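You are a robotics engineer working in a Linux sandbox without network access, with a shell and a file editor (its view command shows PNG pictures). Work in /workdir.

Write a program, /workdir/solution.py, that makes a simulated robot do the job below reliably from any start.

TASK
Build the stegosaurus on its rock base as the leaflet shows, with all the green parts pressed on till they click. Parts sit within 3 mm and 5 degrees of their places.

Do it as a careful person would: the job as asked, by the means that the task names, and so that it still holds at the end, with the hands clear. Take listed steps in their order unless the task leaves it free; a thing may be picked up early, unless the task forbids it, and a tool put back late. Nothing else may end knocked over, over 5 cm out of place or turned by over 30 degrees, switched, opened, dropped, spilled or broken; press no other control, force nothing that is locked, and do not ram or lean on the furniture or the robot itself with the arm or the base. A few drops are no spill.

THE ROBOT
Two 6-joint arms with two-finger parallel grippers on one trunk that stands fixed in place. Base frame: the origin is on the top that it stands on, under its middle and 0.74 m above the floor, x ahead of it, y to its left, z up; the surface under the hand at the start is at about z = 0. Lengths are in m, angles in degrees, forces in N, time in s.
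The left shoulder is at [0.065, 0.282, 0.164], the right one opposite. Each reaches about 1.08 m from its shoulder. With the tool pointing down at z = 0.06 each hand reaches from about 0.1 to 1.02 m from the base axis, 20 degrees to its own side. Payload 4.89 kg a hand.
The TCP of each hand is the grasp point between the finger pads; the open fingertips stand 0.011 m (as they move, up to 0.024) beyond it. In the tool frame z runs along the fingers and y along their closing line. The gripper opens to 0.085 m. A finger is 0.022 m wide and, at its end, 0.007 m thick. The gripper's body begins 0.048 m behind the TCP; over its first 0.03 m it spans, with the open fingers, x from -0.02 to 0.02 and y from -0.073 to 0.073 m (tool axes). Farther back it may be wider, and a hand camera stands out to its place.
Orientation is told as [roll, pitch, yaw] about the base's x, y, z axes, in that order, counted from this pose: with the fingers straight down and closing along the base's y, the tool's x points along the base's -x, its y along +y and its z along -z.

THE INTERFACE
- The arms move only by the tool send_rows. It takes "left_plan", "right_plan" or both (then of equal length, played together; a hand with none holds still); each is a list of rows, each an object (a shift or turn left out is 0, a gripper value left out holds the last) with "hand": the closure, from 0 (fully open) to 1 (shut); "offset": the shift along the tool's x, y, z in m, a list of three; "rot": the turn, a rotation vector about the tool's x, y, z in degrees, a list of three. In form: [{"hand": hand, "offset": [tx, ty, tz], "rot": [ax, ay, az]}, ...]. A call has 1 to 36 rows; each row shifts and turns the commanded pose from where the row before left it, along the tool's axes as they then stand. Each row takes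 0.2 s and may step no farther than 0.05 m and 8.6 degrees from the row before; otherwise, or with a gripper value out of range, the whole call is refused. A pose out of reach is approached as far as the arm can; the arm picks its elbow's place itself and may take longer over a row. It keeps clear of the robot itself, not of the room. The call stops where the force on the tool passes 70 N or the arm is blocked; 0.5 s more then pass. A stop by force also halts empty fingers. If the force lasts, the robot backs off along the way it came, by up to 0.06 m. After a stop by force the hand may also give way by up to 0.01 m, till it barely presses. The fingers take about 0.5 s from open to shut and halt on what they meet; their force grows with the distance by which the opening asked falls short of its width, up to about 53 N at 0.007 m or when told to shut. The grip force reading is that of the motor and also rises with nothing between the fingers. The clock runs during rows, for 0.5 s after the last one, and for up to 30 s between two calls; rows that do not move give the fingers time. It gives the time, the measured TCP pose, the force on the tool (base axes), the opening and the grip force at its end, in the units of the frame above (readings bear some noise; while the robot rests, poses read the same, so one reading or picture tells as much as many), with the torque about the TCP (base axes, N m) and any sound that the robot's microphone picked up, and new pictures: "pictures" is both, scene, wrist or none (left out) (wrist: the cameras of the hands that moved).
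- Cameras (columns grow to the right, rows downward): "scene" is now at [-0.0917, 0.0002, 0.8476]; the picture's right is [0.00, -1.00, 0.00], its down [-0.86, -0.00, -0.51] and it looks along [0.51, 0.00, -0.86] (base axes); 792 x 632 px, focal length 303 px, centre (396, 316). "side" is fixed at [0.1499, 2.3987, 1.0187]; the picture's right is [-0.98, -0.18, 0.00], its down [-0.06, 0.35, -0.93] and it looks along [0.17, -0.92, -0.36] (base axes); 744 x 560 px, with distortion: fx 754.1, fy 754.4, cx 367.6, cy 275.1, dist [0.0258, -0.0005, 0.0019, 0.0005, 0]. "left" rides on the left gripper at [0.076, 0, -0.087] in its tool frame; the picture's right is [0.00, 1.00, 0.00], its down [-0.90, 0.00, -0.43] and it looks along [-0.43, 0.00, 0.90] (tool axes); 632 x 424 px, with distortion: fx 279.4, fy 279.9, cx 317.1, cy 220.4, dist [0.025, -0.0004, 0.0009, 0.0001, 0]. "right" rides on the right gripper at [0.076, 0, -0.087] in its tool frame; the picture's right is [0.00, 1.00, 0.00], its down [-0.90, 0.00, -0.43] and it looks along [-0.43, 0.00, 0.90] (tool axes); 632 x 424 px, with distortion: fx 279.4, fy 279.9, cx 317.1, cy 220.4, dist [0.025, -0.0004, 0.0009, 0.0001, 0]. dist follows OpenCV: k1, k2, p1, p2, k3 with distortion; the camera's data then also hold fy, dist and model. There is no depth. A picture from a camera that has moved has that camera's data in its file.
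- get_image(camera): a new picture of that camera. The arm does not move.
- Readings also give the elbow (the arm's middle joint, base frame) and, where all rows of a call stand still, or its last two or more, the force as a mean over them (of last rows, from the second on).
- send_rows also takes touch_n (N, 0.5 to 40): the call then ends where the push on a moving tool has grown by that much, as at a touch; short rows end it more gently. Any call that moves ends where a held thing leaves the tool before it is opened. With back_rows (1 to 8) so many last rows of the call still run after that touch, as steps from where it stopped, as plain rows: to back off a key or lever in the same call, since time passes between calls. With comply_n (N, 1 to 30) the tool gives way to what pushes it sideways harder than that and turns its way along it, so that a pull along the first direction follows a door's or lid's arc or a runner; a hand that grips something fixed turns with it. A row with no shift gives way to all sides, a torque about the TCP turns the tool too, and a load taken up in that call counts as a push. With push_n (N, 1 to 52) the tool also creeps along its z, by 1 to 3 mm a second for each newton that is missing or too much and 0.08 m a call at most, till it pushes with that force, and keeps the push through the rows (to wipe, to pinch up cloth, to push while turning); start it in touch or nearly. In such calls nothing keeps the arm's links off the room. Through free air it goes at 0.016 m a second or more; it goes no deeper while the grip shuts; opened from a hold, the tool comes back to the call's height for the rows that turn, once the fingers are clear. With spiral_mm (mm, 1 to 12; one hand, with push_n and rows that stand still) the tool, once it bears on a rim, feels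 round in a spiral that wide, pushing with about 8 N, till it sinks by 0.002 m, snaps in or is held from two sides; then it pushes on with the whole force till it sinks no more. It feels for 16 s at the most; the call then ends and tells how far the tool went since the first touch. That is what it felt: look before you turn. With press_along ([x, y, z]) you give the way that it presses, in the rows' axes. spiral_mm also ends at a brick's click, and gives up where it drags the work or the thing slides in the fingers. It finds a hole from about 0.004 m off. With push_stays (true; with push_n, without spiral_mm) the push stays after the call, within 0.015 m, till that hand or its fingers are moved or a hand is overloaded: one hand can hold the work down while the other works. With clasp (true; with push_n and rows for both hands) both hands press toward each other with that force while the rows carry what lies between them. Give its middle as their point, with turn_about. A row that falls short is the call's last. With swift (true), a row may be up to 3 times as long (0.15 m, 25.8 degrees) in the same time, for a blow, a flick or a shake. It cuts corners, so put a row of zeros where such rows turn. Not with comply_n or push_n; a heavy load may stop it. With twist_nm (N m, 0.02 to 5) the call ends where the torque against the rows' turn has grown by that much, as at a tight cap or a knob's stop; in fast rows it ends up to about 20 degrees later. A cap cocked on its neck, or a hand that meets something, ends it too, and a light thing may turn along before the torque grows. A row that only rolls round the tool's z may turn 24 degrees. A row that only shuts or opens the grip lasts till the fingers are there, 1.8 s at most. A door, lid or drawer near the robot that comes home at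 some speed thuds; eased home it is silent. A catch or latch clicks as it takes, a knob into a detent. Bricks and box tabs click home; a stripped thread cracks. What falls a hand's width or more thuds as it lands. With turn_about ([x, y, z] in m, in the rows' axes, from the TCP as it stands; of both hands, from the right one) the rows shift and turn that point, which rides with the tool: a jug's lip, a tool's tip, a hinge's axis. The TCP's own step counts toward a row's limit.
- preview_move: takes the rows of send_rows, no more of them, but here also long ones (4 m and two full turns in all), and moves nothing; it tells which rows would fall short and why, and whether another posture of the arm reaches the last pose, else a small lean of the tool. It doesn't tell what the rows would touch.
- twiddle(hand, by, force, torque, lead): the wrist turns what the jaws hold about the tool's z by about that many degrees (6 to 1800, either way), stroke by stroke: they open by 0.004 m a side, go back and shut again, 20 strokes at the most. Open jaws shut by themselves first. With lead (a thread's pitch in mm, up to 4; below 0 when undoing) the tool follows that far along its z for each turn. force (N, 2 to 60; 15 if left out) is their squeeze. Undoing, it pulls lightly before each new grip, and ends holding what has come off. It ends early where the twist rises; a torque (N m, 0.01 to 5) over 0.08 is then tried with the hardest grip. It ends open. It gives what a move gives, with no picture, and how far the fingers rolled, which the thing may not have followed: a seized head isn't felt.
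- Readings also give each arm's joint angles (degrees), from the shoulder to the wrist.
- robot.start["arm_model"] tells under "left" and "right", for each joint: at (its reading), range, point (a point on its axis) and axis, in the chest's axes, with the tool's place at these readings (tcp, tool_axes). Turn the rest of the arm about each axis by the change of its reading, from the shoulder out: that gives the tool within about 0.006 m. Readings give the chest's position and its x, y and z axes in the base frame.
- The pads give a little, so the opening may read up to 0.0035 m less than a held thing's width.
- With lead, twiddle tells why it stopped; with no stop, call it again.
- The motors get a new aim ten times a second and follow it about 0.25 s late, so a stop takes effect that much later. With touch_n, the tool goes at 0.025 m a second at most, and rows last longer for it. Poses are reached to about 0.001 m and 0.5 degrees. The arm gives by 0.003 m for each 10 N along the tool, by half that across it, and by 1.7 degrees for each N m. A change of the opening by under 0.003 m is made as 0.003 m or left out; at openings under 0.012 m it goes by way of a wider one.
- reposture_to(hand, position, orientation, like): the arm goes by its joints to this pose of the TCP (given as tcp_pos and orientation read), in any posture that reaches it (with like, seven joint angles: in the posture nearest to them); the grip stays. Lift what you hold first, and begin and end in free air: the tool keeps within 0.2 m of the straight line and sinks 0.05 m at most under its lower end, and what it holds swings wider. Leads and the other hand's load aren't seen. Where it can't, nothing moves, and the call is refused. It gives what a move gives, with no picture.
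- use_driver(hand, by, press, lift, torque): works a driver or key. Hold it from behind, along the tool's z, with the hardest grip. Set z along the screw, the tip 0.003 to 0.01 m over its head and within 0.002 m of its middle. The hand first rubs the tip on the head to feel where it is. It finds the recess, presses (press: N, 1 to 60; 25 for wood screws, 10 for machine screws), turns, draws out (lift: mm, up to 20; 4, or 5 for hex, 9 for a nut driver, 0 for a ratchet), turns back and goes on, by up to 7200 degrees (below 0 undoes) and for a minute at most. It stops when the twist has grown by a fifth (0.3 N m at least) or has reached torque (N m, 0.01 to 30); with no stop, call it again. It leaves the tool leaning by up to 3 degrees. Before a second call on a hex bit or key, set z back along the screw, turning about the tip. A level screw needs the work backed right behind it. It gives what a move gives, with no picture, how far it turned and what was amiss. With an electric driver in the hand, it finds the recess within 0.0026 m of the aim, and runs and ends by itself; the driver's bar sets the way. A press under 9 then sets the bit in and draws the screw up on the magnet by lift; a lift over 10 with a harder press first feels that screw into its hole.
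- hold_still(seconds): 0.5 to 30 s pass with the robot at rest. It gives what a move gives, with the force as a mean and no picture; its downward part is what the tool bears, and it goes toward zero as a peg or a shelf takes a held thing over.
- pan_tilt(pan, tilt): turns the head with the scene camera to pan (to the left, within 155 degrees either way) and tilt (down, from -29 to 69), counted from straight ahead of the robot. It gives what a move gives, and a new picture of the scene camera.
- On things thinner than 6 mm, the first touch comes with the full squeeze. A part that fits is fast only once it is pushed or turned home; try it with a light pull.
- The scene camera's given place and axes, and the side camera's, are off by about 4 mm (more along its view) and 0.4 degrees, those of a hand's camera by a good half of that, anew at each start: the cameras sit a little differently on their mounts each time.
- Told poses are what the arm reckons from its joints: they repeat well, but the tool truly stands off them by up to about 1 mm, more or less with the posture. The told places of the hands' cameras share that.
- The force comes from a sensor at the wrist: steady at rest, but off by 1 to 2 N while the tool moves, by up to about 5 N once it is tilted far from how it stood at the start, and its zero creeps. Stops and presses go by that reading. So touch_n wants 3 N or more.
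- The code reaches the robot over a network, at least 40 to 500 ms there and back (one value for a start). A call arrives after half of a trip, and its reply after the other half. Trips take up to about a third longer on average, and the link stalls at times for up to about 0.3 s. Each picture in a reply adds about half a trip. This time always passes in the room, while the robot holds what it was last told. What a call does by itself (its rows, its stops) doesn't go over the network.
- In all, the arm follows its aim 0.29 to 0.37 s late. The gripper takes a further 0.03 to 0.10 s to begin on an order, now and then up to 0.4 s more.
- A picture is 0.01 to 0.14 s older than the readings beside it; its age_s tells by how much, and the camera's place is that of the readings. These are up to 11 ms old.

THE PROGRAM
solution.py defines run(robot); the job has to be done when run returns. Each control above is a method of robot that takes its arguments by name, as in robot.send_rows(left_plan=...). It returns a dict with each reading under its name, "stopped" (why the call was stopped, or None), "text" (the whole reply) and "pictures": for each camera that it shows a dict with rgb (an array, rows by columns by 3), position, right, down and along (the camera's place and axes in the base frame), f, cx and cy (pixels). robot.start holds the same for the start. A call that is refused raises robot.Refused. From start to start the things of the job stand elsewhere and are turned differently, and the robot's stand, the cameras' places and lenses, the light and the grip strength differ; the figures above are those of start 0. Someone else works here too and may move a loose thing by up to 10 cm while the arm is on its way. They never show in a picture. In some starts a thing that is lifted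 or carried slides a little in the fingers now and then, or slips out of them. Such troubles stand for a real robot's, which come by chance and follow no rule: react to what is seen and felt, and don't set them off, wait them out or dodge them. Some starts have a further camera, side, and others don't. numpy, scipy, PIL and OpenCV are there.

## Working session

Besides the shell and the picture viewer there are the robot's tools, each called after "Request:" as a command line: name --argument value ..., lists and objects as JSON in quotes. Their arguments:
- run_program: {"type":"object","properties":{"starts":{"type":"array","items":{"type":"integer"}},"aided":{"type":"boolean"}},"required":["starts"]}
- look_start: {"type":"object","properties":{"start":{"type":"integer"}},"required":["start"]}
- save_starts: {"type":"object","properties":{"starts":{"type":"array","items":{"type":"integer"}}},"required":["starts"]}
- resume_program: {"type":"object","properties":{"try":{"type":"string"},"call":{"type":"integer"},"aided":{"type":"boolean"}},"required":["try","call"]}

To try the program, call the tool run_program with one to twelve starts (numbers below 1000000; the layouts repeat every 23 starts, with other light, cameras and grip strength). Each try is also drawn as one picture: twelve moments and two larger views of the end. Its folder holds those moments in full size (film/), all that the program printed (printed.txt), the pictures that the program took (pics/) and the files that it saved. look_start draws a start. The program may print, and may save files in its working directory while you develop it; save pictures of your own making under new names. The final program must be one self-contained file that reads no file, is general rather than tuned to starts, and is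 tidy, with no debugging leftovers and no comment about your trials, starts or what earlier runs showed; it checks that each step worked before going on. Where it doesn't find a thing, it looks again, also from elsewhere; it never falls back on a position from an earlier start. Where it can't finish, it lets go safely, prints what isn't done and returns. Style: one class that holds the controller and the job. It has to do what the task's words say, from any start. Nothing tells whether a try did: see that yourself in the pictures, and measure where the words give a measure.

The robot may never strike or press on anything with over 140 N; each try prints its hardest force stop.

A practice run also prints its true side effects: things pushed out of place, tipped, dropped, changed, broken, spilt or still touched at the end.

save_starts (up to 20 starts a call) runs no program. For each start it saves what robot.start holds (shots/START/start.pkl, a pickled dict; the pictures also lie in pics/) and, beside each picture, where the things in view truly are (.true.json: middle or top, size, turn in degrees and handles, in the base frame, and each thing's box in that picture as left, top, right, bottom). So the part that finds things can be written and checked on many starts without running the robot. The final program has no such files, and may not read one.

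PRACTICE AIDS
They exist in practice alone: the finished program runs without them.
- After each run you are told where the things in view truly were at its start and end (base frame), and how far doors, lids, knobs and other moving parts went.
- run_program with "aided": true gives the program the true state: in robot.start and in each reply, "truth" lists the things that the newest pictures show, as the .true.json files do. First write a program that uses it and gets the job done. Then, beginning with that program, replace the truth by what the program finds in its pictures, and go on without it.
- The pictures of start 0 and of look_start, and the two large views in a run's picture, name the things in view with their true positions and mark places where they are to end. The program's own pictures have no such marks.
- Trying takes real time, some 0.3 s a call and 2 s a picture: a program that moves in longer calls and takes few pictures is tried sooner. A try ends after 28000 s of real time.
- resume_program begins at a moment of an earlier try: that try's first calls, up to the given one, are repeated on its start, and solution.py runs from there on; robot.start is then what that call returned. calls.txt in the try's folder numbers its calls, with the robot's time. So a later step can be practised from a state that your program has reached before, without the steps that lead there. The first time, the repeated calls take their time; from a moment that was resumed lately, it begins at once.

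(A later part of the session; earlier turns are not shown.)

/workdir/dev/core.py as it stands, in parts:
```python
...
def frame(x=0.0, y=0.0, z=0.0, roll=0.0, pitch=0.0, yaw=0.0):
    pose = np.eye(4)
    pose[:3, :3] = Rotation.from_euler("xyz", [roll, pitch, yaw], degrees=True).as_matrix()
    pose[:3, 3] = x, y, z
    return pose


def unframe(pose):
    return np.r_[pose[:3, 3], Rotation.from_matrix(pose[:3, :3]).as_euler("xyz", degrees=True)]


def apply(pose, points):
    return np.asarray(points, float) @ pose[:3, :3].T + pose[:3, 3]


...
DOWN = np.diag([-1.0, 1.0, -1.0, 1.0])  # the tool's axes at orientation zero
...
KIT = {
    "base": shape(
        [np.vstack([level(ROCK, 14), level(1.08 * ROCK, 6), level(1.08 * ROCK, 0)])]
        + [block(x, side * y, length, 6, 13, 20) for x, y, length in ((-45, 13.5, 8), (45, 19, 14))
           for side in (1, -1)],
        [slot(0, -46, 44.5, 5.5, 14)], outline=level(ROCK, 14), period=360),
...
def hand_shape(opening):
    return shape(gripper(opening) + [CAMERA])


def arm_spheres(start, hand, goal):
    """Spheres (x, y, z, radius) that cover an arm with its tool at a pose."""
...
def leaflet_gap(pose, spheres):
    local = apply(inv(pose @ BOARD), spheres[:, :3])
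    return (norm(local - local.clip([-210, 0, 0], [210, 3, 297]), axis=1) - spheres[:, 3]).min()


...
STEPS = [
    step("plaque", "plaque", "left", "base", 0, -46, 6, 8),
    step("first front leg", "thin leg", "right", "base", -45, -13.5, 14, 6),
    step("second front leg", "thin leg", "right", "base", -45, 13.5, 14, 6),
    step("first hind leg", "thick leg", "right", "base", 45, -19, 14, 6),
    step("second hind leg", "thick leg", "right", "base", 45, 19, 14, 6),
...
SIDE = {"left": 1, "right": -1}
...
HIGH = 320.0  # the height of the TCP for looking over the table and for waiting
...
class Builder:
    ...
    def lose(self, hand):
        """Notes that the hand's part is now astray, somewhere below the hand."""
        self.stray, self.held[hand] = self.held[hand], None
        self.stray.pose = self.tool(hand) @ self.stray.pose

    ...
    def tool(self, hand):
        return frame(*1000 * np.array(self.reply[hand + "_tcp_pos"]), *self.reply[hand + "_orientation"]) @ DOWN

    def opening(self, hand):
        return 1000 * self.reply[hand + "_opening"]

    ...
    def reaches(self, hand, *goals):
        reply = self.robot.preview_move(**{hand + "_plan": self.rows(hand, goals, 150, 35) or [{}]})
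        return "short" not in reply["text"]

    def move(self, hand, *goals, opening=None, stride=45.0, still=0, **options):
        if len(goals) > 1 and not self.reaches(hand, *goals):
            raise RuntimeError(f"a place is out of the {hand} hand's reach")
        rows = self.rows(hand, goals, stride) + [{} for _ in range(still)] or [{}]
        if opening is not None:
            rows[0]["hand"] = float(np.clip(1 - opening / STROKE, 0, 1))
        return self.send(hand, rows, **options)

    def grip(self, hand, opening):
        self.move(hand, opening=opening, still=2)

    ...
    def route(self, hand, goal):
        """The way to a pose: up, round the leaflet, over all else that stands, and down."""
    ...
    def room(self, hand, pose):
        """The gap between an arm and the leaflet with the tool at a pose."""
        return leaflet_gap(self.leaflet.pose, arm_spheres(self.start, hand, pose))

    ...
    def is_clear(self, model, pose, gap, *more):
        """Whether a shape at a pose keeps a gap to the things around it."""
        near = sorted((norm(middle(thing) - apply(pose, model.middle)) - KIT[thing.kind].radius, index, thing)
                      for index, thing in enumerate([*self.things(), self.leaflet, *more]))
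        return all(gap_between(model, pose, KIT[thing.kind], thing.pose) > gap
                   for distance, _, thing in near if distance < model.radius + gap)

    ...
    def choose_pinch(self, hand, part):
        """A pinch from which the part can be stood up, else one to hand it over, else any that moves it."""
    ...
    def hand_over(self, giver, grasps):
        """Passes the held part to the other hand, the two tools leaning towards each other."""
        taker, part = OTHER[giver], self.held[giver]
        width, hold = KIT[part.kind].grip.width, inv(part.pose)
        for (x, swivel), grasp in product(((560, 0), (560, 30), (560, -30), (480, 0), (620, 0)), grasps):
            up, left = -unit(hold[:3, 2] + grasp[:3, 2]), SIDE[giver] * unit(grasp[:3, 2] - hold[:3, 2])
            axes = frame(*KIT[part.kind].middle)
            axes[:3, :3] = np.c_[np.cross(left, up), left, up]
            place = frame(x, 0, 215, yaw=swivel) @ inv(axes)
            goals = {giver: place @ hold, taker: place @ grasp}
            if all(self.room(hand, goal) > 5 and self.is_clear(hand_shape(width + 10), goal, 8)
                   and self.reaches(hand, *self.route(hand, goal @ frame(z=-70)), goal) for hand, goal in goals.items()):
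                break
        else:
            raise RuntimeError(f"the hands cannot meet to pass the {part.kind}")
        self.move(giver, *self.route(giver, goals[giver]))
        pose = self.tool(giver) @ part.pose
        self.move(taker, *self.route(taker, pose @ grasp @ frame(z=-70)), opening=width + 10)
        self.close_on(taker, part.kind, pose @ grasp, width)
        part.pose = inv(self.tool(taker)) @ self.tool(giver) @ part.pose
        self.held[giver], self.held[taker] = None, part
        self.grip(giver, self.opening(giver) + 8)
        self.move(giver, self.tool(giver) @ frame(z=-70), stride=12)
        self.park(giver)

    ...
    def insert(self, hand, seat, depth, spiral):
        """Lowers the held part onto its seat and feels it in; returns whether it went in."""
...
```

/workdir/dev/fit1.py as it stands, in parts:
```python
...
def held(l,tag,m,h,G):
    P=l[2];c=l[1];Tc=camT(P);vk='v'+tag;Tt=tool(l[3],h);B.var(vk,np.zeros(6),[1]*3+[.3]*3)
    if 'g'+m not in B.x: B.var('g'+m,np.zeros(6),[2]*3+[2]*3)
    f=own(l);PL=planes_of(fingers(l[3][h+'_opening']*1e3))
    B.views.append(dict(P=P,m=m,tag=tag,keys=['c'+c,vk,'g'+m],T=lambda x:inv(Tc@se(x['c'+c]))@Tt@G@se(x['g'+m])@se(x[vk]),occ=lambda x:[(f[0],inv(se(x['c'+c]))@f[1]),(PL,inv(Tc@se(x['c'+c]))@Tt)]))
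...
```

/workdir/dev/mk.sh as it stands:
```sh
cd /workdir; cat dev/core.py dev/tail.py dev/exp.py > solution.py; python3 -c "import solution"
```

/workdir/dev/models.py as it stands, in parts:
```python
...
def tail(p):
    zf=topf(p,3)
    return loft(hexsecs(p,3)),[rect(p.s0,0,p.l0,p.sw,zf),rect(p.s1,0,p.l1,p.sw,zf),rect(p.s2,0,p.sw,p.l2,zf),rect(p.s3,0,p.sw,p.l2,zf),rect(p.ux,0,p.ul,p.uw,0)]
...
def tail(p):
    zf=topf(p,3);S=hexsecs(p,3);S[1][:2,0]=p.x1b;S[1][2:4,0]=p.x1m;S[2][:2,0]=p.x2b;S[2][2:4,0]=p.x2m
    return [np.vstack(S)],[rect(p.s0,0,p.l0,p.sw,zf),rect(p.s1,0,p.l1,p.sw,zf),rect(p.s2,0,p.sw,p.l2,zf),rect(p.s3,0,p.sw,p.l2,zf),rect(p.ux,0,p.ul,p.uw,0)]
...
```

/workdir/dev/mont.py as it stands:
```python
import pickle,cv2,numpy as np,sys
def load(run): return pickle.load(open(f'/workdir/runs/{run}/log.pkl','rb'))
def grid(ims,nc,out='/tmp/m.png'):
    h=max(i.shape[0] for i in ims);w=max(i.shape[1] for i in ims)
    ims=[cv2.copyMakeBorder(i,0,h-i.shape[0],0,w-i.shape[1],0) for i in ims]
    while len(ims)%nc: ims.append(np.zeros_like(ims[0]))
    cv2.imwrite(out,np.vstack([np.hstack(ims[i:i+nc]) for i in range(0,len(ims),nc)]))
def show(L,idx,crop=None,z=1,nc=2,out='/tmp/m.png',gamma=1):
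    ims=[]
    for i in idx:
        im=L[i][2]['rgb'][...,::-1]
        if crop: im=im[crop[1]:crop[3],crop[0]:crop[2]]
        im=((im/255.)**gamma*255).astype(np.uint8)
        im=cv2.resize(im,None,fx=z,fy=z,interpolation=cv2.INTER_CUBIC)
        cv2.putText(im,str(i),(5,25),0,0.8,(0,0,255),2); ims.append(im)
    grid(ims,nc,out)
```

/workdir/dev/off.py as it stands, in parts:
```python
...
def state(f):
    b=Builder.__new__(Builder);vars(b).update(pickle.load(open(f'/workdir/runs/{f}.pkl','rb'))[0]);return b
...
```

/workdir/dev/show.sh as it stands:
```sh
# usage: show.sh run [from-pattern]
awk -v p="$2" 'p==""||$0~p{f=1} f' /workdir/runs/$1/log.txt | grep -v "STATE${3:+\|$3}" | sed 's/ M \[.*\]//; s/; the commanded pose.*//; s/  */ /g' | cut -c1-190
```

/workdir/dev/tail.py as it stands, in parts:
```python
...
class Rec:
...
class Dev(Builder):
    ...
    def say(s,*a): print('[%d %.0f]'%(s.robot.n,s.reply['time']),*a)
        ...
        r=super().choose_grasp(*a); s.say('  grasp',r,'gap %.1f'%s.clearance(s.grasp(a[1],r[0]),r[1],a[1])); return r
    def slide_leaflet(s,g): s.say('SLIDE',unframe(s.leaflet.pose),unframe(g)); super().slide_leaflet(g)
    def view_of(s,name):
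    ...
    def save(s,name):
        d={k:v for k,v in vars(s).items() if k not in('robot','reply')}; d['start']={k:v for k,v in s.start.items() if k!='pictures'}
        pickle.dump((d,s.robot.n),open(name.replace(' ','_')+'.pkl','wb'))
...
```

```bash
cd /workdir; python3 - <<'E'
s=open('dev/core.py').read()
s=s.replace('''            if all(self.room(hand, goal) > 5 and self.is_clear(hand_shape(width + 10), goal, 8)
                   and self.reaches(hand, *self.route(hand, goal @ frame(z=-70)), goal) for hand, goal in goals.items()):
''','''            if all(self.room(hand, goal) > 5 and self.is_clear(hand_shape(width + 10), goal, 8)
                   and self.reaches(hand, *self.route(hand, goal @ frame(z=-70)), goal)
                   for hand, goal in goals.items()):
''')
open('dev/core.py','w').write(s)
t=open('dev/tail.py').read()
t=t.replace('''    def slide_leaflet(s,g)''','''    def choose_pinch(s,hand,part):
        r=super().choose_pinch(hand,part); s.say('  PINCH',unframe(part.pose),'tool',unframe(r[0]@DOWN),r[1],'hold',unframe(inv(part.pose)@r[0]@DOWN)); return r
    def fit_stray(s,v,spot):
        s.quiet=1; r=super().fit_stray(v,spot); s.quiet=0; s.say('  STRAY',s.stray.kind,spot,'%.2f'%r,unframe(s.stray.pose)); return r
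    def hand_over(s,*a): s.say('  HANDOVER'); super().hand_over(*a); s.say('  handed')
    def set_down(s,h): s.say('  SETDOWN',h); super().set_down(h); s.say('  set',unframe(s.stray.pose))
    def stand_up(s,h): s.save('stand_%d'%s.robot.n); s.say('  STANDUP'); super().stand_up(h)
    def close_on(s,h,kind,g,w):
        try: super().close_on(h,kind,g,w)
        finally: s.say('  closed',h,'w',w,'open %.1f'%s.opening(h),'off',unframe(inv(g)@s.tool(h)))
    def slide_leaflet(s,g)''')
open('dev/tail.py','w').write(t)
E
cat > dev/exp_rec.py <<'E'
import builtins
_log=open('log.txt','w')
def print(*a):
    builtins.print(*a,file=_log,flush=True)
    if not str(a[0]).startswith('['): builtins.print(*a)
class Drop(Dev):
    def take(s,st):
        super().take(st)
        if st.name in s.drops:
            s.drops.remove(st.name); h=st.hand; p=s.held[h]; rng=s.rng
            T=s.tool(h); low=apply(T@p.pose,KIT[p.kind].corners)[:,2].min()
            H=rng.uniform(30,60); T=frame(z=H-low)@T; s.move(h,T)
            if rng.random()<.7:
                c=frame(*T[:3,3]); T2=frame(z=20)@c@frame(roll=rng.choice([-35,35]),pitch=rng.uniform(-10,25))@inv(c)@T
                if s.reaches(h,T2): s.move(h,frame(z=20)@T,T2); T=T2
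            s.lose(h); s.move(h,opening=KIT[p.kind].grip.width+8,still=5); s.say('DROP',st.name,H)
            raise RuntimeError('forced drop')
def run(robot):
    t=time.time(); b=Drop(Rec(robot)); k=int(robot.start['left_tcp_pos'][0]*1e4); b.rng=np.random.default_rng(k)
    b.drops=[x.name for x in STEPS if b.rng.random()<.45]; print('drops',b.drops)
    b.run(); print('real %.0f s'%(time.time()-t))
E
cp dev/exp_rec.py dev/exp.py; sh dev/mk.sh; rm -f log.txt
```

```text
(no output)
```

Request:
run_program --starts '[0,8,5,17]'

```text
start 0: the program ran to its end; ended at 1083 s after 595 calls; force stops 0; side effects: none; picture: runs/027_start0/film.png
truly, at the start (base frame, m): rock base middle [0.516, -0.071, 0.011], turned 69.0 degrees; model belly middle [0.529, -0.34, 0.016], turned 89.0 degrees; red back plate middle [0.563, 0.315, 0.03], turned 100.0 degrees; orange back plate middle [0.521, 0.206, 0.026], turned 100.0 degrees; orange back plate middle [0.496, 0.354, 0.026], turned 100.0 degrees; yellow back plate middle [0.572, 0.266, 0.023], turned 100.0 degrees; pink back plate middle [0.504, 0.305, 0.02], turned 100.0 degrees; yellow back plate middle [0.512, 0.256, 0.023], turned 100.0 degrees; pink back plate middle [0.555, 0.364, 0.02], turned 100.0 degrees; tail spike middle [0.487, 0.404, 0.024], turned 100.0 degrees; tail spike middle [0.547, 0.413, 0.024], turned 100.0 degrees; title plaque middle [0.58, 0.216, 0.018], turned 100.0 degrees; thin leg middle [0.652, -0.187, 0.022], turned 89.0 degrees; thin leg middle [0.589, -0.277, 0.022], turned 115.0 degrees; thick leg middle [0.642, -0.277, 0.022], turned 88.0 degrees; thick leg middle [0.51, -0.467, 0.022], turned 90.0 degrees
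truly, at the end (base frame, m): rock base middle [0.518, -0.072, 0.011], turned 68.0 degrees; model belly middle [0.516, -0.072, 0.066], turned 68.0 degrees; red back plate middle [0.44, 0.089, 0.025], turned 90.0 degrees; orange back plate middle [0.502, -0.107, 0.118], turned 68.0 degrees; orange back plate middle [0.496, 0.354, 0.026], turned 99.0 degrees; yellow back plate middle [0.571, 0.265, 0.023], turned 99.0 degrees; pink back plate middle [0.504, 0.305, 0.02], turned 99.0 degrees; yellow back plate middle [0.512, 0.256, 0.023], turned 99.0 degrees; pink back plate middle [0.555, 0.364, 0.02], turned 99.0 degrees; tail spike middle [0.487, 0.404, 0.024], turned 99.0 degrees; tail spike middle [0.547, 0.413, 0.024], turned 99.0 degrees; thin leg middle [0.512, -0.119, 0.036], turned 68.0 degrees; thin leg middle [0.487, -0.109, 0.036], turned -112.0 degrees; thick leg middle [0.514, -0.023, 0.036], turned 68.0 degrees; thick leg middle [0.55, -0.037, 0.036], turned 69.0 degrees; model back middle [0.516, -0.072, 0.093], turned 68.0 degrees
drops ['plaque', 'second front leg', 'first hind leg', 'head', 'red plate', 'hind orange plate', 'pink neck plate', 'yellow tail plate', 'pink tail plate', 'outer spike']
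plaque, attempt 1: forced drop
second front leg, attempt 1: forced drop
first hind leg, attempt 1: forced drop
head, attempt 1: forced drop
red plate, attempt 1: forced drop
red plate, attempt 2: a place is out of the right hand's reach
red plate, attempt 3: a place is out of the right hand's reach
red plate, attempt 4: a place is out of the right hand's reach
red plate, attempt 5: a place is out of the right hand's reach
red plate, attempt 6: a place is out of the right hand's reach
red plate, attempt 7: the right hand fell short
Stopped: the red plate could not be fitted
Stopped: the right hand fell short
Not fitted: red plate, hind orange plate, pink neck plate, yellow neck plate, yellow tail plate, pink tail plate, inner spike, outer spike
real 1220 s

start 8: the program ran to its end; ended at 1324 s after 760 calls; force stops 0; side effects: none; picture: runs/027_start8/film.png
truly, at the start (base frame, m): rock base middle [0.457, -0.031, 0.011], turned 103.0 degrees; model belly middle [0.521, -0.32, 0.016], turned 97.0 degrees; red back plate middle [0.546, 0.286, 0.03], turned 68.0 degrees; orange back plate middle [0.452, 0.216, 0.026], turned 68.0 degrees; orange back plate middle [0.509, 0.355, 0.026], turned 68.0 degrees; yellow back plate middle [0.527, 0.239, 0.023], turned 68.0 degrees; pink back plate middle [0.49, 0.309, 0.02], turned 68.0 degrees; yellow back plate middle [0.471, 0.262, 0.023], turned 68.0 degrees; pink back plate middle [0.565, 0.332, 0.02], turned 68.0 degrees; tail spike middle [0.528, 0.401, 0.024], turned 68.0 degrees; tail spike middle [0.584, 0.378, 0.024], turned 68.0 degrees; title plaque middle [0.508, 0.193, 0.018], turned 68.0 degrees; thin leg middle [0.599, -0.261, 0.022], turned 117.0 degrees; thin leg middle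 [0.619, -0.379, 0.022], turned 126.0 degrees; thick leg middle [0.648, -0.316, 0.022], turned 83.0 degrees; thick leg middle [0.649, -0.436, 0.022], turned 58.0 degrees
truly, at the end (base frame, m): rock base middle [0.458, -0.032, 0.011], turned 103.0 degrees; model belly middle [0.456, -0.033, 0.066], turned 103.0 degrees; red back plate middle [0.456, -0.033, 0.125], turned 104.0 degrees; orange back plate middle [0.447, 0.004, 0.118], turned 103.0 degrees; orange back plate middle [0.464, -0.07, 0.118], turned -77.0 degrees; yellow back plate middle [0.474, -0.114, 0.105], turned 103.0 degrees; pink back plate middle [0.481, -0.141, 0.099], turned 103.0 degrees; yellow back plate middle [0.437, 0.052, 0.106], turned 102.0 degrees; pink back plate middle [0.43, 0.081, 0.101], turned 103.0 degrees; tail spike middle [0.418, 0.138, 0.099], turned 102.0 degrees; tail spike middle [0.424, 0.11, 0.101], turned 102.0 degrees; title plaque middle [0.501, -0.023, 0.019], turned 103.0 degrees; thin leg middle [0.48, -0.074, 0.036], turned 103.0 degrees; thin leg middle [0.453, -0.08, 0.036], turned 103.0 degrees; thick leg middle [0.465, 0.015, 0.036], turned 103.0 degrees; thick leg middle [0.428, 0.007, 0.036], turned -78.0 degrees
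drops ['second hind leg', 'belly', 'back', 'tail', 'front orange plate', 'inner spike']
second hind leg, attempt 1: forced drop
belly, attempt 1: forced drop
belly, attempt 2: the belly is no longer where it was
back, attempt 1: forced drop
tail, attempt 1: forced drop
front orange plate, attempt 1: forced drop
inner spike, attempt 1: forced drop
The stegosaurus is built.
real 1881 s

start 5: the program ran to its end; ended at 2079 s after 1011 calls; force stops 0; side effects: none; picture: runs/027_start5/film.png
truly, at the start (base frame, m): rock base middle [0.485, -0.06, 0.011], turned 118.0 degrees; model belly middle [0.541, -0.377, 0.016], turned 84.0 degrees; red back plate middle [0.564, 0.282, 0.03], turned 99.0 degrees; orange back plate middle [0.519, 0.174, 0.026], turned 99.0 degrees; orange back plate middle [0.497, 0.322, 0.026], turned 99.0 degrees; yellow back plate middle [0.571, 0.232, 0.023], turned 99.0 degrees; pink back plate middle [0.504, 0.273, 0.02], turned 99.0 degrees; yellow back plate middle [0.512, 0.223, 0.023], turned 99.0 degrees; pink back plate middle [0.556, 0.331, 0.02], turned 99.0 degrees; tail spike middle [0.489, 0.372, 0.024], turned 99.0 degrees; tail spike middle [0.549, 0.381, 0.024], turned 99.0 degrees; title plaque middle [0.579, 0.183, 0.018], turned 99.0 degrees; thin leg middle [0.631, -0.284, 0.022], turned 92.0 degrees; thin leg middle [0.605, -0.374, 0.022], turned 90.0 degrees; thick leg middle [0.643, -0.329, 0.022], turned 103.0 degrees; thick leg middle [0.65, -0.416, 0.022], turned 91.0 degrees
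truly, at the end (base frame, m): rock base middle [0.487, -0.061, 0.011], turned 119.0 degrees; model belly middle [0.486, -0.062, 0.066], turned 119.0 degrees; red back plate middle [0.486, -0.062, 0.125], turned 118.0 degrees; orange back plate middle [0.504, -0.095, 0.118], turned 119.0 degrees; orange back plate middle [0.468, -0.029, 0.118], turned 119.0 degrees; yellow back plate middle [0.525, -0.135, 0.105], turned -62.0 degrees; pink back plate middle [0.539, -0.16, 0.099], turned 119.0 degrees; yellow back plate middle [0.444, 0.015, 0.106], turned -62.0 degrees; pink back plate middle [0.43, 0.041, 0.101], turned -62.0 degrees; tail spike middle [0.416, 0.067, 0.101], turned 119.0 degrees; tail spike middle [0.402, 0.092, 0.099], turned 118.0 degrees; title plaque middle [0.526, -0.041, 0.019], turned 119.0 degrees; thin leg middle [0.495, -0.109, 0.036], turned 118.0 degrees; thin leg middle [0.519, -0.096, 0.036], turned 119.0 degrees; thick leg middle [0.448, -0.032, 0.036], turned -61.0 degrees; thick leg middle [0.481, -0.014, 0.036], turned 119.0 degrees
drops ['plaque', 'first front leg', 'second front leg', 'second hind leg', 'belly', 'tail', 'red plate', 'yellow neck plate', 'pink tail plate']
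plaque, attempt 1: forced drop
first front leg, attempt 1: forced drop
second front leg, attempt 1: forced drop
second hind leg, attempt 1: forced drop
belly, attempt 1: forced drop
tail, attempt 1: forced drop
red plate, attempt 1: forced drop
yellow neck plate, attempt 1: forced drop
yellow tail plate, attempt 1: no yellow plate is to be seen in the rack
pink tail plate, attempt 1: forced drop
The stegosaurus is built.
real 2540 s

start 17: the program ran to its end; ended at 1379 s after 777 calls; force stops 0; side effects: none; picture: runs/027_start17/film.png
truly, at the start (base frame, m): rock base middle [0.501, -0.064, 0.011], turned 107.0 degrees; model belly middle [0.533, -0.367, 0.016], turned 96.0 degrees; red back plate middle [0.524, 0.239, 0.03], turned 91.0 degrees; orange back plate middle [0.466, 0.138, 0.026], turned 91.0 degrees; orange back plate middle [0.463, 0.288, 0.026], turned 91.0 degrees; yellow back plate middle [0.525, 0.189, 0.023], turned 91.0 degrees; pink back plate middle [0.464, 0.238, 0.02], turned 91.0 degrees; yellow back plate middle [0.465, 0.188, 0.023], turned 91.0 degrees; pink back plate middle [0.523, 0.289, 0.02], turned 91.0 degrees; tail spike middle [0.462, 0.338, 0.024], turned 91.0 degrees; tail spike middle [0.522, 0.339, 0.024], turned 91.0 degrees; title plaque middle [0.526, 0.139, 0.018], turned 91.0 degrees; thin leg middle [0.602, -0.234, 0.022], turned 98.0 degrees; thin leg middle [0.624, -0.322, 0.022], turned 93.0 degrees; thick leg middle [0.65, -0.205, 0.022], turned 71.0 degrees; thick leg middle [0.603, -0.482, 0.022], turned 98.0 degrees
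truly, at the end (base frame, m): rock base middle [0.504, -0.067, 0.011], turned 106.0 degrees; model belly middle [0.503, -0.068, 0.066], turned 106.0 degrees; red back plate middle [0.503, -0.068, 0.125], turned 106.0 degrees; orange back plate middle [0.44, -0.269, 0.021], turned 90.0 degrees; orange back plate middle [0.513, -0.105, 0.118], turned 106.0 degrees; yellow back plate middle [0.525, 0.19, 0.023], turned 91.0 degrees; pink back plate middle [0.464, 0.238, 0.02], turned 91.0 degrees; yellow back plate middle [0.465, 0.188, 0.023], turned 91.0 degrees; pink back plate middle [0.523, 0.29, 0.02], turned 91.0 degrees; tail spike middle [0.462, 0.338, 0.024], turned 91.0 degrees; tail spike middle [0.522, 0.34, 0.024], turned 91.0 degrees; title plaque middle [0.547, -0.056, 0.019], turned 106.0 degrees; thin leg middle [0.528, -0.108, 0.036], turned 106.0 degrees; thin leg middle [0.502, -0.115, 0.036], turned 106.0 degrees; thick leg middle [0.509, -0.02, 0.036], turned 106.0 degrees; thick leg middle [0.472, -0.03, 0.036], turned 106.0 degrees
drops ['first front leg', 'second front leg', 'belly', 'back', 'head', 'hind orange plate', 'pink neck plate', 'yellow tail plate', 'pink tail plate', 'inner spike', 'outer spike']
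first front leg, attempt 1: forced drop
second front leg, attempt 1: forced drop
belly, attempt 1: forced drop
back, attempt 1: forced drop
head, attempt 1: forced drop
hind orange plate, attempt 1: forced drop
hind orange plate, attempt 2: the fingers did not get hold of the orange plate
hind orange plate, attempt 3: the fingers did not get hold of the orange plate
hind orange plate, attempt 4: the fingers did not get hold of the orange plate
hind orange plate, attempt 5: the fingers did not get hold of the orange plate
hind orange plate, attempt 6: the fingers did not get hold of the orange plate
hind orange plate, attempt 7: the fingers did not get hold of the orange plate
Stopped: the hind orange plate could not be fitted
Not fitted: hind orange plate, pink neck plate, yellow neck plate, yellow tail plate, pink tail plate, inner spike, outer spike
real 1647 s
```

```bash
cd /workdir; sh dev/show.sh 027_start0 "===== red plate" "agree" | head -70
```

```text
[514 974] ===== red plate
[516 979] best rack 0.79 [533.37 309.46 1.67 -0.37 0.08 -80.93] d [ 0.27 -0.37 0.18 0.06 -0.04 -0.25]
[517 979] grasp (0, 19) gap 7.7
[518 982] fit red plate 0.93 [563.15 314.37 5.7 0.08 0.22 99.38] d [ 0.05 -0.08 -0.17 0.01 -0.01 0.21] 
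[521 987] closed left w 5 open 4.8 off [-0. -0.16 -0.41 -0. -0.2 -0.32]
[527 994] DROP red plate 54.24276897213613
red plate, attempt 1: forced drop
[535 1006] STANDUP
[541 1018] STRAY red plate [563.27 323.06 100.9 ] 0.89 [566.01 307.34 42.26 179.86 -53.08 -97.81]
[542 1018] PINCH [566.01 307.34 42.26 179.86 -53.08 -97.81] tool [565.36 302.64 42.52 0.08 -0. 82.08] 5 hold [ 3.05 0. 3.63 180. 53.08 180. ]
[546 1032] closed left w 5 open 4.8 off [-0.03 0.16 -0.08 0.08 0.3 0.18]
[547 1033] HANDOVER
[555 1045] closed right w 5 open 4.8 off [-0.83 -0.23 0.33 -0.41 0.08 -0.06]
[559 1053] handed
[559 1053] SETDOWN right
[563 1059] TEXT right stopped in row 9 (right hand): the force on the tool changed by as much as was asked
[564 1061] push right 1 [159.26 130.77 -97.26 -0.06 -0.22 21.88] F [1.2, 0.1, -1.0] open 4.8
[566 1064] set [440.45 89.9 0.76 -0.06 -0.22 90.01]
red plate, attempt 2: a place is out of the right hand's reach
red plate, attempt 3: a place is out of the right hand's reach
red plate, attempt 4: a place is out of the right hand's reach
red plate, attempt 5: a place is out of the right hand's reach
red plate, attempt 6: a place is out of the right hand's reach
[591 1080] TEXT right right hand out of reach, approached as far as the arm can: row 1 (row 1: the arm would meet the other arm; short by 0.004 m and 0.0 degrees)
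red plate, attempt 7: the right hand fell short
Stopped: the red plate could not be fitted
[595 1083] TEXT right right hand out of reach, approached as far as the arm can: row 1 (row 1: the arm would meet the other arm; short by 0.009 m and 0.0 degrees)
Stopped: the right hand fell short
Not fitted: red plate, hind orange plate, pink neck plate, yellow neck plate, yellow tail plate, pink tail plate, inner spike, outer spike
real 1220 s
```

```bash
cd /workdir; sh dev/show.sh 027_start17 "===== hind orange" "agree" | head -70
```

```text
[543 963] ===== hind orange plate
[545 967] best rack 0.86 [494.26 238.23 1.22 -0.48 0.17 -88.79] d [ 0.23 0.07 -0.16 -0.07 0.02 0.11]
[546 967] grasp (-30, 19) gap 5.5
[547 971] fit orange plate 0.87 [466.54 137.49 4.9 0.2 0. 91. ] d [-0.17 -0.19 -0.69 -0.03 -0.05 0.02] 
[550 976] closed left w 5 open 4.8 off [-2.1 -0.34 1.72 -0.35 -0.4 -0.43]
[556 983] DROP hind orange plate 41.07972746586171
hind orange plate, attempt 1: forced drop
[564 997] STANDUP
[570 1009] STRAY orange plate [465.47 128.53 90.82] 0.15 [464.4 126.94 14. -0. 0. 80.61]
[576 1024] STRAY orange plate [427.51 151.16 12. ] 0.73 [409.69 133.9 2.5 -89.99 -0. -40.25]
[577 1024] PINCH [409.69 133.9 2.5 -89.99 -0. -40.25] tool [ 422.05 150.42 27.04 -0. 20. -167.12] 25 hold [ -1.24 -24.54 20.6 -114.51 48.75 148.77]
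[580 1032] TEXT left the left forearm leant on something, up to 10 N
[581 1033] closed left w 25 open 24.7 off [ 0.23 0.27 -0.09 -0.19 0. -0.3 ]
[582 1034] HANDOVER
[591 1051] closed right w 5 open 4.8 off [-0.17 0.89 0.58 -0.07 -0.21 -0.27]
[595 1058] handed
[595 1058] SETDOWN right
[599 1066] TEXT right stopped in row 9 (right hand): the force on the tool changed by as much as was asked
[600 1069] push right 1 [-179.45 113.15 -100.73 0.06 0.02 -14.95] F [0.5, -0.4, 1.5] open 4.8
[602 1071] set [ 440.22 -269.84 1.12 0.06 0.02 89.76]
[610 1088] STRAY orange plate [ 440.24 -269.84 21.82] 0.87 [ 440.21 -269.91 0.16 -0.05 0.01 89.99]
[614 1097] best neck 0.74 [ 522.14 -137.29 74.75 -0.36 -0.17 104.67] d [-1.06 0.52 0.75 -0.36 -0.17 -0.16]
[619 1105] grasp (0, 19) gap 32.6
[621 1110] fit orange plate 0.95 [ 440.2 -269.97 0.5 -0.14 0.13 89.96] d [-0.06 0.01 0.35 -0.14 0.13 -0.03] 
[623 1112] TEXT left stopped in row 2 (left hand): the force on the tool changed by as much as was asked (hand on the other arm)
[624 1112] closed left w 5 open 18.7 off [ 0.84 -0.57 -39.91 -0.5 -0.5 -0.04]
hind orange plate, attempt 2: the fingers did not get hold of the orange plate
[632 1126] STANDUP
[638 1139] STRAY orange plate [ 440.15 -269.92 21.2 ] 0.91 [ 440.17 -269.88 0.58 -0.37 0.3 90.01]
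[642 1148] best neck 0.66 [ 522.28 -135.83 73.93 -0.53 -0.45 104.81] d [ 1.37 -0.5 -0.82 -0.17 -0.28 0.14]
[647 1154] grasp (0, 19) gap 33.5
[649 1159] fit orange plate 0.94 [ 440.14 -269.91 0.42 -0.12 0.06 89.91] d [-0.03 0.02 -0.16 -0.12 0.06 -0.09] 
[651 1161] TEXT left stopped in row 2 (left hand): the force on the tool changed by as much as was asked (hand on the other arm)
[652 1162] closed left w 5 open 19.2 off [ -1.11 -1.31 -41.39 -0.1 -0.3 -0.19]
hind orange plate, attempt 3: the fingers did not get hold of the orange plate
[660 1176] STANDUP
[666 1188] STRAY orange plate [ 440.1 -269.89 21.12] 0.90 [ 440.21 -269.81 0.25 -0.02 -0. 90.03]
[670 1198] best neck 0.81 [ 522.82 -136.19 73.41 -0.24 -0.08 106.19] d [-0.49 -0.42 -0.53 0.29 0.35 1.39]
[675 1204] grasp (0, 19) gap 33.4
[677 1209] fit orange plate 0.95 [ 440.35 -269.53 0.96 -0.22 0.09 90.1 ] d [ 0.28 -0.13 0.71 -0.22 0.09 0.08] 
[679 1211] TEXT left stopped in row 2 (left hand): the force on the tool changed by as much as was asked (hand on the other arm)
[680 1212] closed left w 5 open 18.7 off [ 0.41 -1.79 -37.95 -0.2 -0.2 0. ]
hind orange plate, attempt 4: the fingers did not get hold of the orange plate
[688 1226] STANDUP
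[694 1238] STRAY orange plate [ 440.27 -269.5 21.66] 0.86 [ 440.25 -269.65 0.16 -0.03 0.01 89.93]
[698 1248] best neck 0.75 [ 523.06 -137.32 74.18 -0.14 0.39 106.4 ] d [-1.15 0.08 0.77 0.1 0.47 0.21]
[703 1254] grasp (0, 19) gap 32.8
[705 1258] fit orange plate 0.88 [ 440.18 -269.68 0.66 -0.18 0.06 90.05] d [-0.03 0.07 0.5 -0.18 0.06 0.12] 
[707 1260] TEXT left stopped in row 2 (left hand): the force on the tool changed by as much as was asked (hand on the other arm)
[708 1261] closed left w 5 open 19.7 off [ -0.24 -0.33 -39.75 -0.1 -0.2 -0.05]
hind orange plate, attempt 5: the fingers did not get hold of the orange plate
[716 1275] STANDUP
[722 1288] STRAY orange plate [ 440.11 -269.66 21.36] 0.88 [ 440.32 -269.74 0.16 -0.04 -0. 89.96]
[726 1297] best neck 0.79 [ 523.16 -137.05 73.83 0.08 0.62 106.31] d [ 0.24 -0.17 -0.34 0.22 0.23 -0.1 ]
[731 1303] grasp (0, 19) gap 33.1
[733 1308] fit orange plate 0.87 [ 440.23 -269.75 0.7 -0.22 0.07 89.99] d [-0.01 0.09 0.55 -0.22 0.07 0.03] 
[735 1310] TEXT left stopped in row 1 (left hand): the force on the tool changed by as much as was asked (hand on the other arm)
[736 1310] closed left w 5 open 18.7 off [ -0.27 -0.27 -39.41 -0.2 -0.4 -0.31]
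hind orange plate, attempt 6: the fingers did not get hold of the orange plate
[744 1325] STANDUP
[750 1337] STRAY orange plate [ 440.15 -269.72 21.4 ] 0.85 [ 440.36 -269.86 0.15 -0.04 0.01 90. ]
[754 1346] best neck 0.71 [ 523.08 -137.25 73.79 0.01 0.64 106.19] d [-0.17 0.13 -0.05 -0.07 0.02 -0.12]
[759 1352] grasp (0, 19) gap 33.0
[761 1357] fit orange plate 0.89 [ 440.25 -269.82 0.71 -0.14 0.02 90.07] d [ 0.04 0.11 0.56 -0.14 0.02 0.07] 
[763 1359] TEXT left stopped in row 2 (left hand): the force on the tool changed by as much as was asked (hand on the other arm)
[764 1360] closed left w 5 open 19.2 off [ -0.89 -0.42 -38.61 -0.3 -0.3 -0.03]
hind orange plate, attempt 7: the fingers did not get hold of the orange plate
Stopped: the hind orange plate could not be fitted
Not fitted: hind orange plate, pink neck plate, yellow neck plate, yellow tail plate, pink tail plate, inner spike, outer spike
real 1647 s
```

```bash
cd /workdir; sed -n '578,582p' runs/027_start17/calls.txt | cut -c1-260; grep -h "leant\|brush\|knock" runs/02[1-7]*/log.txt | sed 's/^\[[0-9 ]*\]//' | sort | uniq -c; ls runs/027_start17/film; ls runs/027_start17/stand_*
```

```text
578 1026.7 s preview_move
579 1029.2 s send_rows
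580 1031.9 s send_rows
581 1033.2 s send_rows
582 1034.4 s send_rows
      1    TEXT left the left forearm leant on something, up to 10 N
      1    TEXT left the right upper arm leant on something, up to 10 N
      1    TEXT right right hand out of reach, approached as far as the arm can: row 5 (row 5: the arm would meet the robot's body; short by 0.011 m and 6.0 degrees) | the right forearm leant on something, up to 13 N | stopped in row 5 (right hand): the arm was blocked (upper arm on something outside); the commanded pose is now the measured one
      1    TEXT right right hand out of reach, approached as far as the arm can: row 5 (row 5: the arm would meet the robot's body; short by 0.011 m and 6.0 degrees) | the right forearm leant on something, up to 22 N | stopped in row 5 (right hand): the arm was blocked; the commanded pose is now the measured one
      1    TEXT right right hand out of reach, approached as far as the arm can: row 5 (row 5: the arm would meet the robot's body; short by 0.011 m and 6.0 degrees) | the right forearm leant on something, up to 25 N | stopped in row 5 (right hand): the arm was blocked (upper arm on something outside); the commanded pose is now the measured one
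      1    TEXT right right hand out of reach, approached as far as the arm can: row 5 (row 5: the arm would meet the robot's body; short by 0.011 m and 6.0 degrees) | the right forearm leant on something, up to 28 N | stopped in row 5 (right hand): the arm was blocked (upper arm on something outside); the commanded pose is now the measured one
      2    TEXT right the right upper arm leant on something, up to 4 N
      4    TEXT right the right upper arm leant on something, up to 5 N
      1    TEXT right the right upper arm leant on something, up to 7 N
      1    TEXT right the right upper arm leant on something, up to 8 N
      1    TEXT right the right upper arm leant on something, up to 9 N
00_0s.png
01_51s.png
02_90s.png
03_147s.png
04_239s.png
05_336s.png
06_521s.png
07_679s.png
08_844s.png
09_1043s.png
10_1220s.png
11_1379s.png
runs/027_start17/stand_123.pkl
runs/027_start17/stand_212.pkl
runs/027_start17/stand_254.pkl
runs/027_start17/stand_419.pkl
runs/027_start17/stand_564.pkl
runs/027_start17/stand_632.pkl
runs/027_start17/stand_64.pkl
runs/027_start17/stand_660.pkl
runs/027_start17/stand_688.pkl
runs/027_start17/stand_716.pkl
runs/027_start17/stand_744.pkl
```

View /workdir/runs/027_start17/film.png

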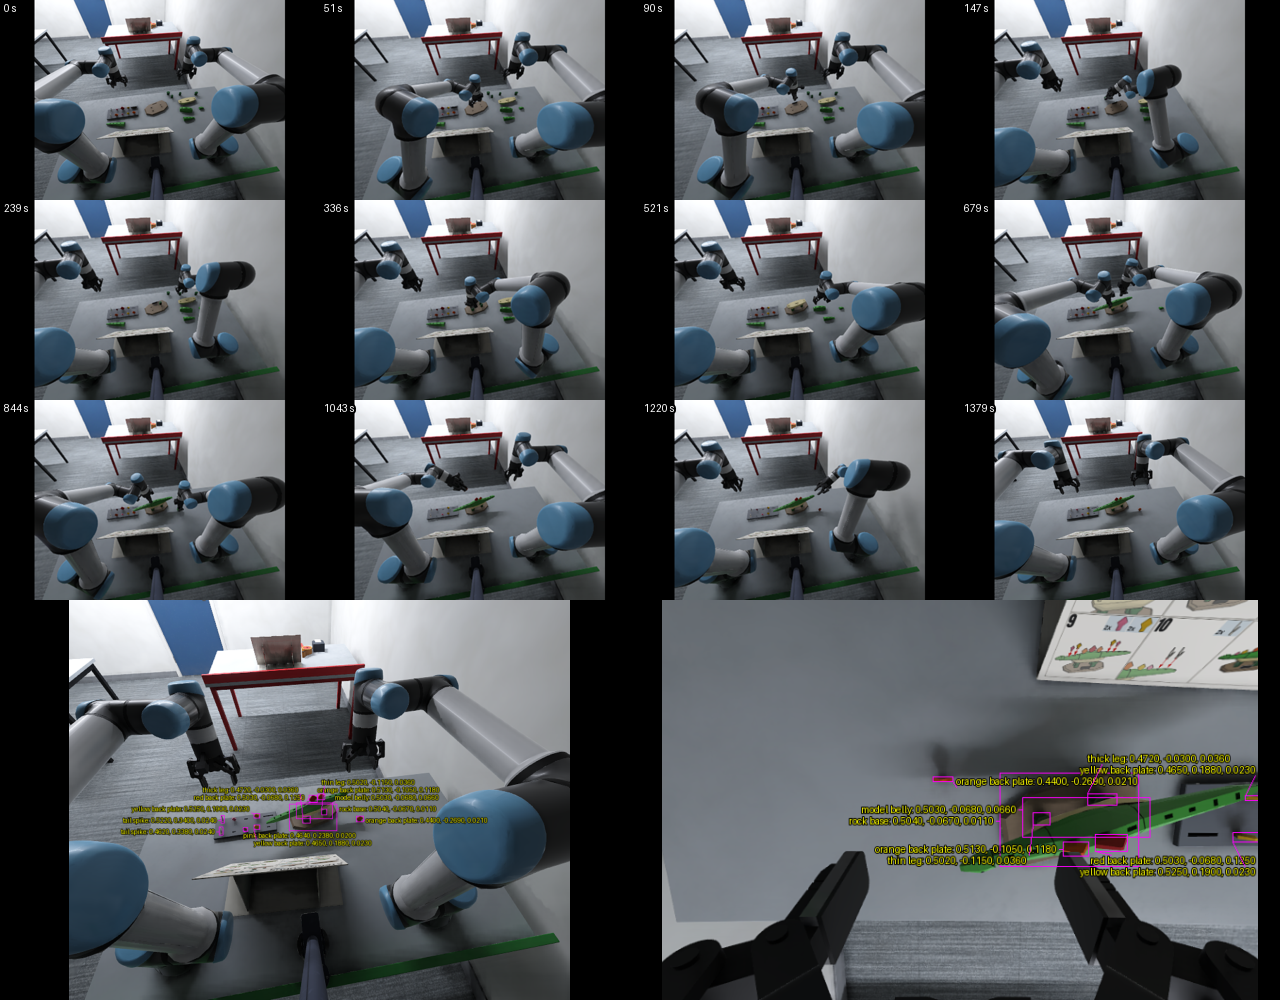

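```bash
cd /workdir; python3 - <<'E'
import sys; sys.path.insert(0,'/workdir/dev')
from off import *
b=state('027_start17/stand_564')
T=frame(422.05,150.42,27.04,0,20,-167.12)@DOWN
S=arm_spheres(b.start,'left',T); print(unframe(b.leaflet.pose), b.room('left',T))
for i in range(7): print(i,leaflet_gap(b.leaflet.pose,S[15*i:15*i+15]),S[15*i,:3],S[15*i+14,:3])
print(b.start['arm_model']['left'])
import glob,json
ys=[]
for f in sorted(glob.glob('shots/*/pics/*scene*.true.json')):
    j=json.load(open(f)); 
    if not ys: print(str(j)[:600])
    ys.append(1)
E
sed -n '570,600p' runs/027_start0/calls.txt | head -5; python3 - <<'E'
import sys; sys.path.insert(0,'/workdir/dev')
from off import *
import glob
b=state('027_start0/stand_535')
print(unframe(b.leaflet.pose))
for h in SIDE:
  for x,y in ((400,470),(500,330),(440,300),(470,240)): print(h,x,y,'%.0f'%b.room(h,frame(x,SIDE[h]*y,HIGH)@DOWN))
L=pickle.load(open('dev/leaf.pkl','rb')); print(type(L), list(L.items())[:2] if isinstance(L,dict) else L[:2])
E
```

```text
[317.  76.   0.   0.   0.  87.] 12.55077088665871
0 120.68408398093939 [ 60.  419.9 164. ] [ -0.93 296.13 164.  ]
1 100.78233693925458 [ -0.93 296.13 164.  ] [ 92.73 250.03 576.06]
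2 55.623368572092446 [150.54 367.49 576.06] [311.02 288.51 227.24]
3 12.55077088665871 [311.02 288.51 227.24] [255.   174.6  227.26]
4 12.55077088665871 [255.   174.6  227.26] [374.66 139.65 160.47]
5 67.36108415705434 [374.66 139.65 160.47] [402.04 145.85  83.42]
6 81.13247586695627 [390.37 143.18 116.31] [454.49 157.85 140.25]
{'at': [8.04, 9.04, 0.0, 94.85, 103.94, 89.99, 8.03], 'range': [[-170.0, 170.0], [-95.0, 112.0], [0.0, 0.0], [2.0, 164.0], [-66.0, 273.0], [-170.0, 170.0], [-175.0, 175.0]], 'point': [[0.06, 0.42, 0.0], [0.0407, 0.2834, 0.0], [0.0407, 0.2834, 0.0], [0.1251, 0.4037, 0.4198], [0.5019, 0.3505, 0.3257], [0.4842, 0.2248, 0.3257], [0.5833, 0.2107, 0.2258]], 'axis': [[0.0, 0.0, -1.0], [0.1398, 0.9902, 0.0], [0.0, 0.0, 0.0], [0.1398, 0.9902, 0.0], [-0.1398, -0.9902, 0.0], [0.9902, -0.1398, 0.001], [-0.0009, 0.0004, 1.0]], 'slides': [False, False, False, False, False, False, False], 'tcp': [0.5834, 0.2107, 0.0838], 'tool_axes': [[-1.0, 0.0002, -0.0009], [0.0002, 1.0, -0.0004], [0.0009, -0.0004, -1.0]]}
{'time_s': 0.0, 'things': [{'name': 'rock base', 'centre': [0.516, -0.071, 0.011], 'size': [0.222, 0.12, 0.021], 'yaw': 69.0, 'tilt': 0, 'foot_top_z': [0.0, 0.021], 'box': [384, 272, 450, 310]}, {'name': 'model belly', 'centre': [0.529, -0.34, 0.016], 'size': [0.172, 0.058, 0.031], 'yaw': 89.0, 'tilt': 0, 'foot_top_z': [0.0, 0.031], 'box': [470, 278, 523, 295]}, {'name': 'red back plate', 'centre': [0.563, 0.315, 0.03], 'size': [0.036, 0.005, 0.049], 'yaw': 100.0, 'tilt': 0, 'foot_top_z': [0.005, 0.054], 'box': [299, 270, 309, 279]}, {'name': 'orange back plate', 'centre': [0.521, 0.206, 0.026
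570 1066.1 s send_rows
571 1067.2 s send_rows
572 1067.3 s preview_move
573 1068.5 s send_rows
574 1068.5 s preview_move
[341.   76.    0.    0.    0.   88.5]
left 400 470 38
left 500 330 82
left 440 300 94
left 470 240 110
right 400 470 123
right 500 330 144
right 440 300 149
right 470 240 162
<class 'dict'> [(0, (np.int64(342), np.int64(69), np.float64(88.00000000000003))), (1, (np.int64(327), np.int64(-14), np.float64(88.80000000000004)))]
```

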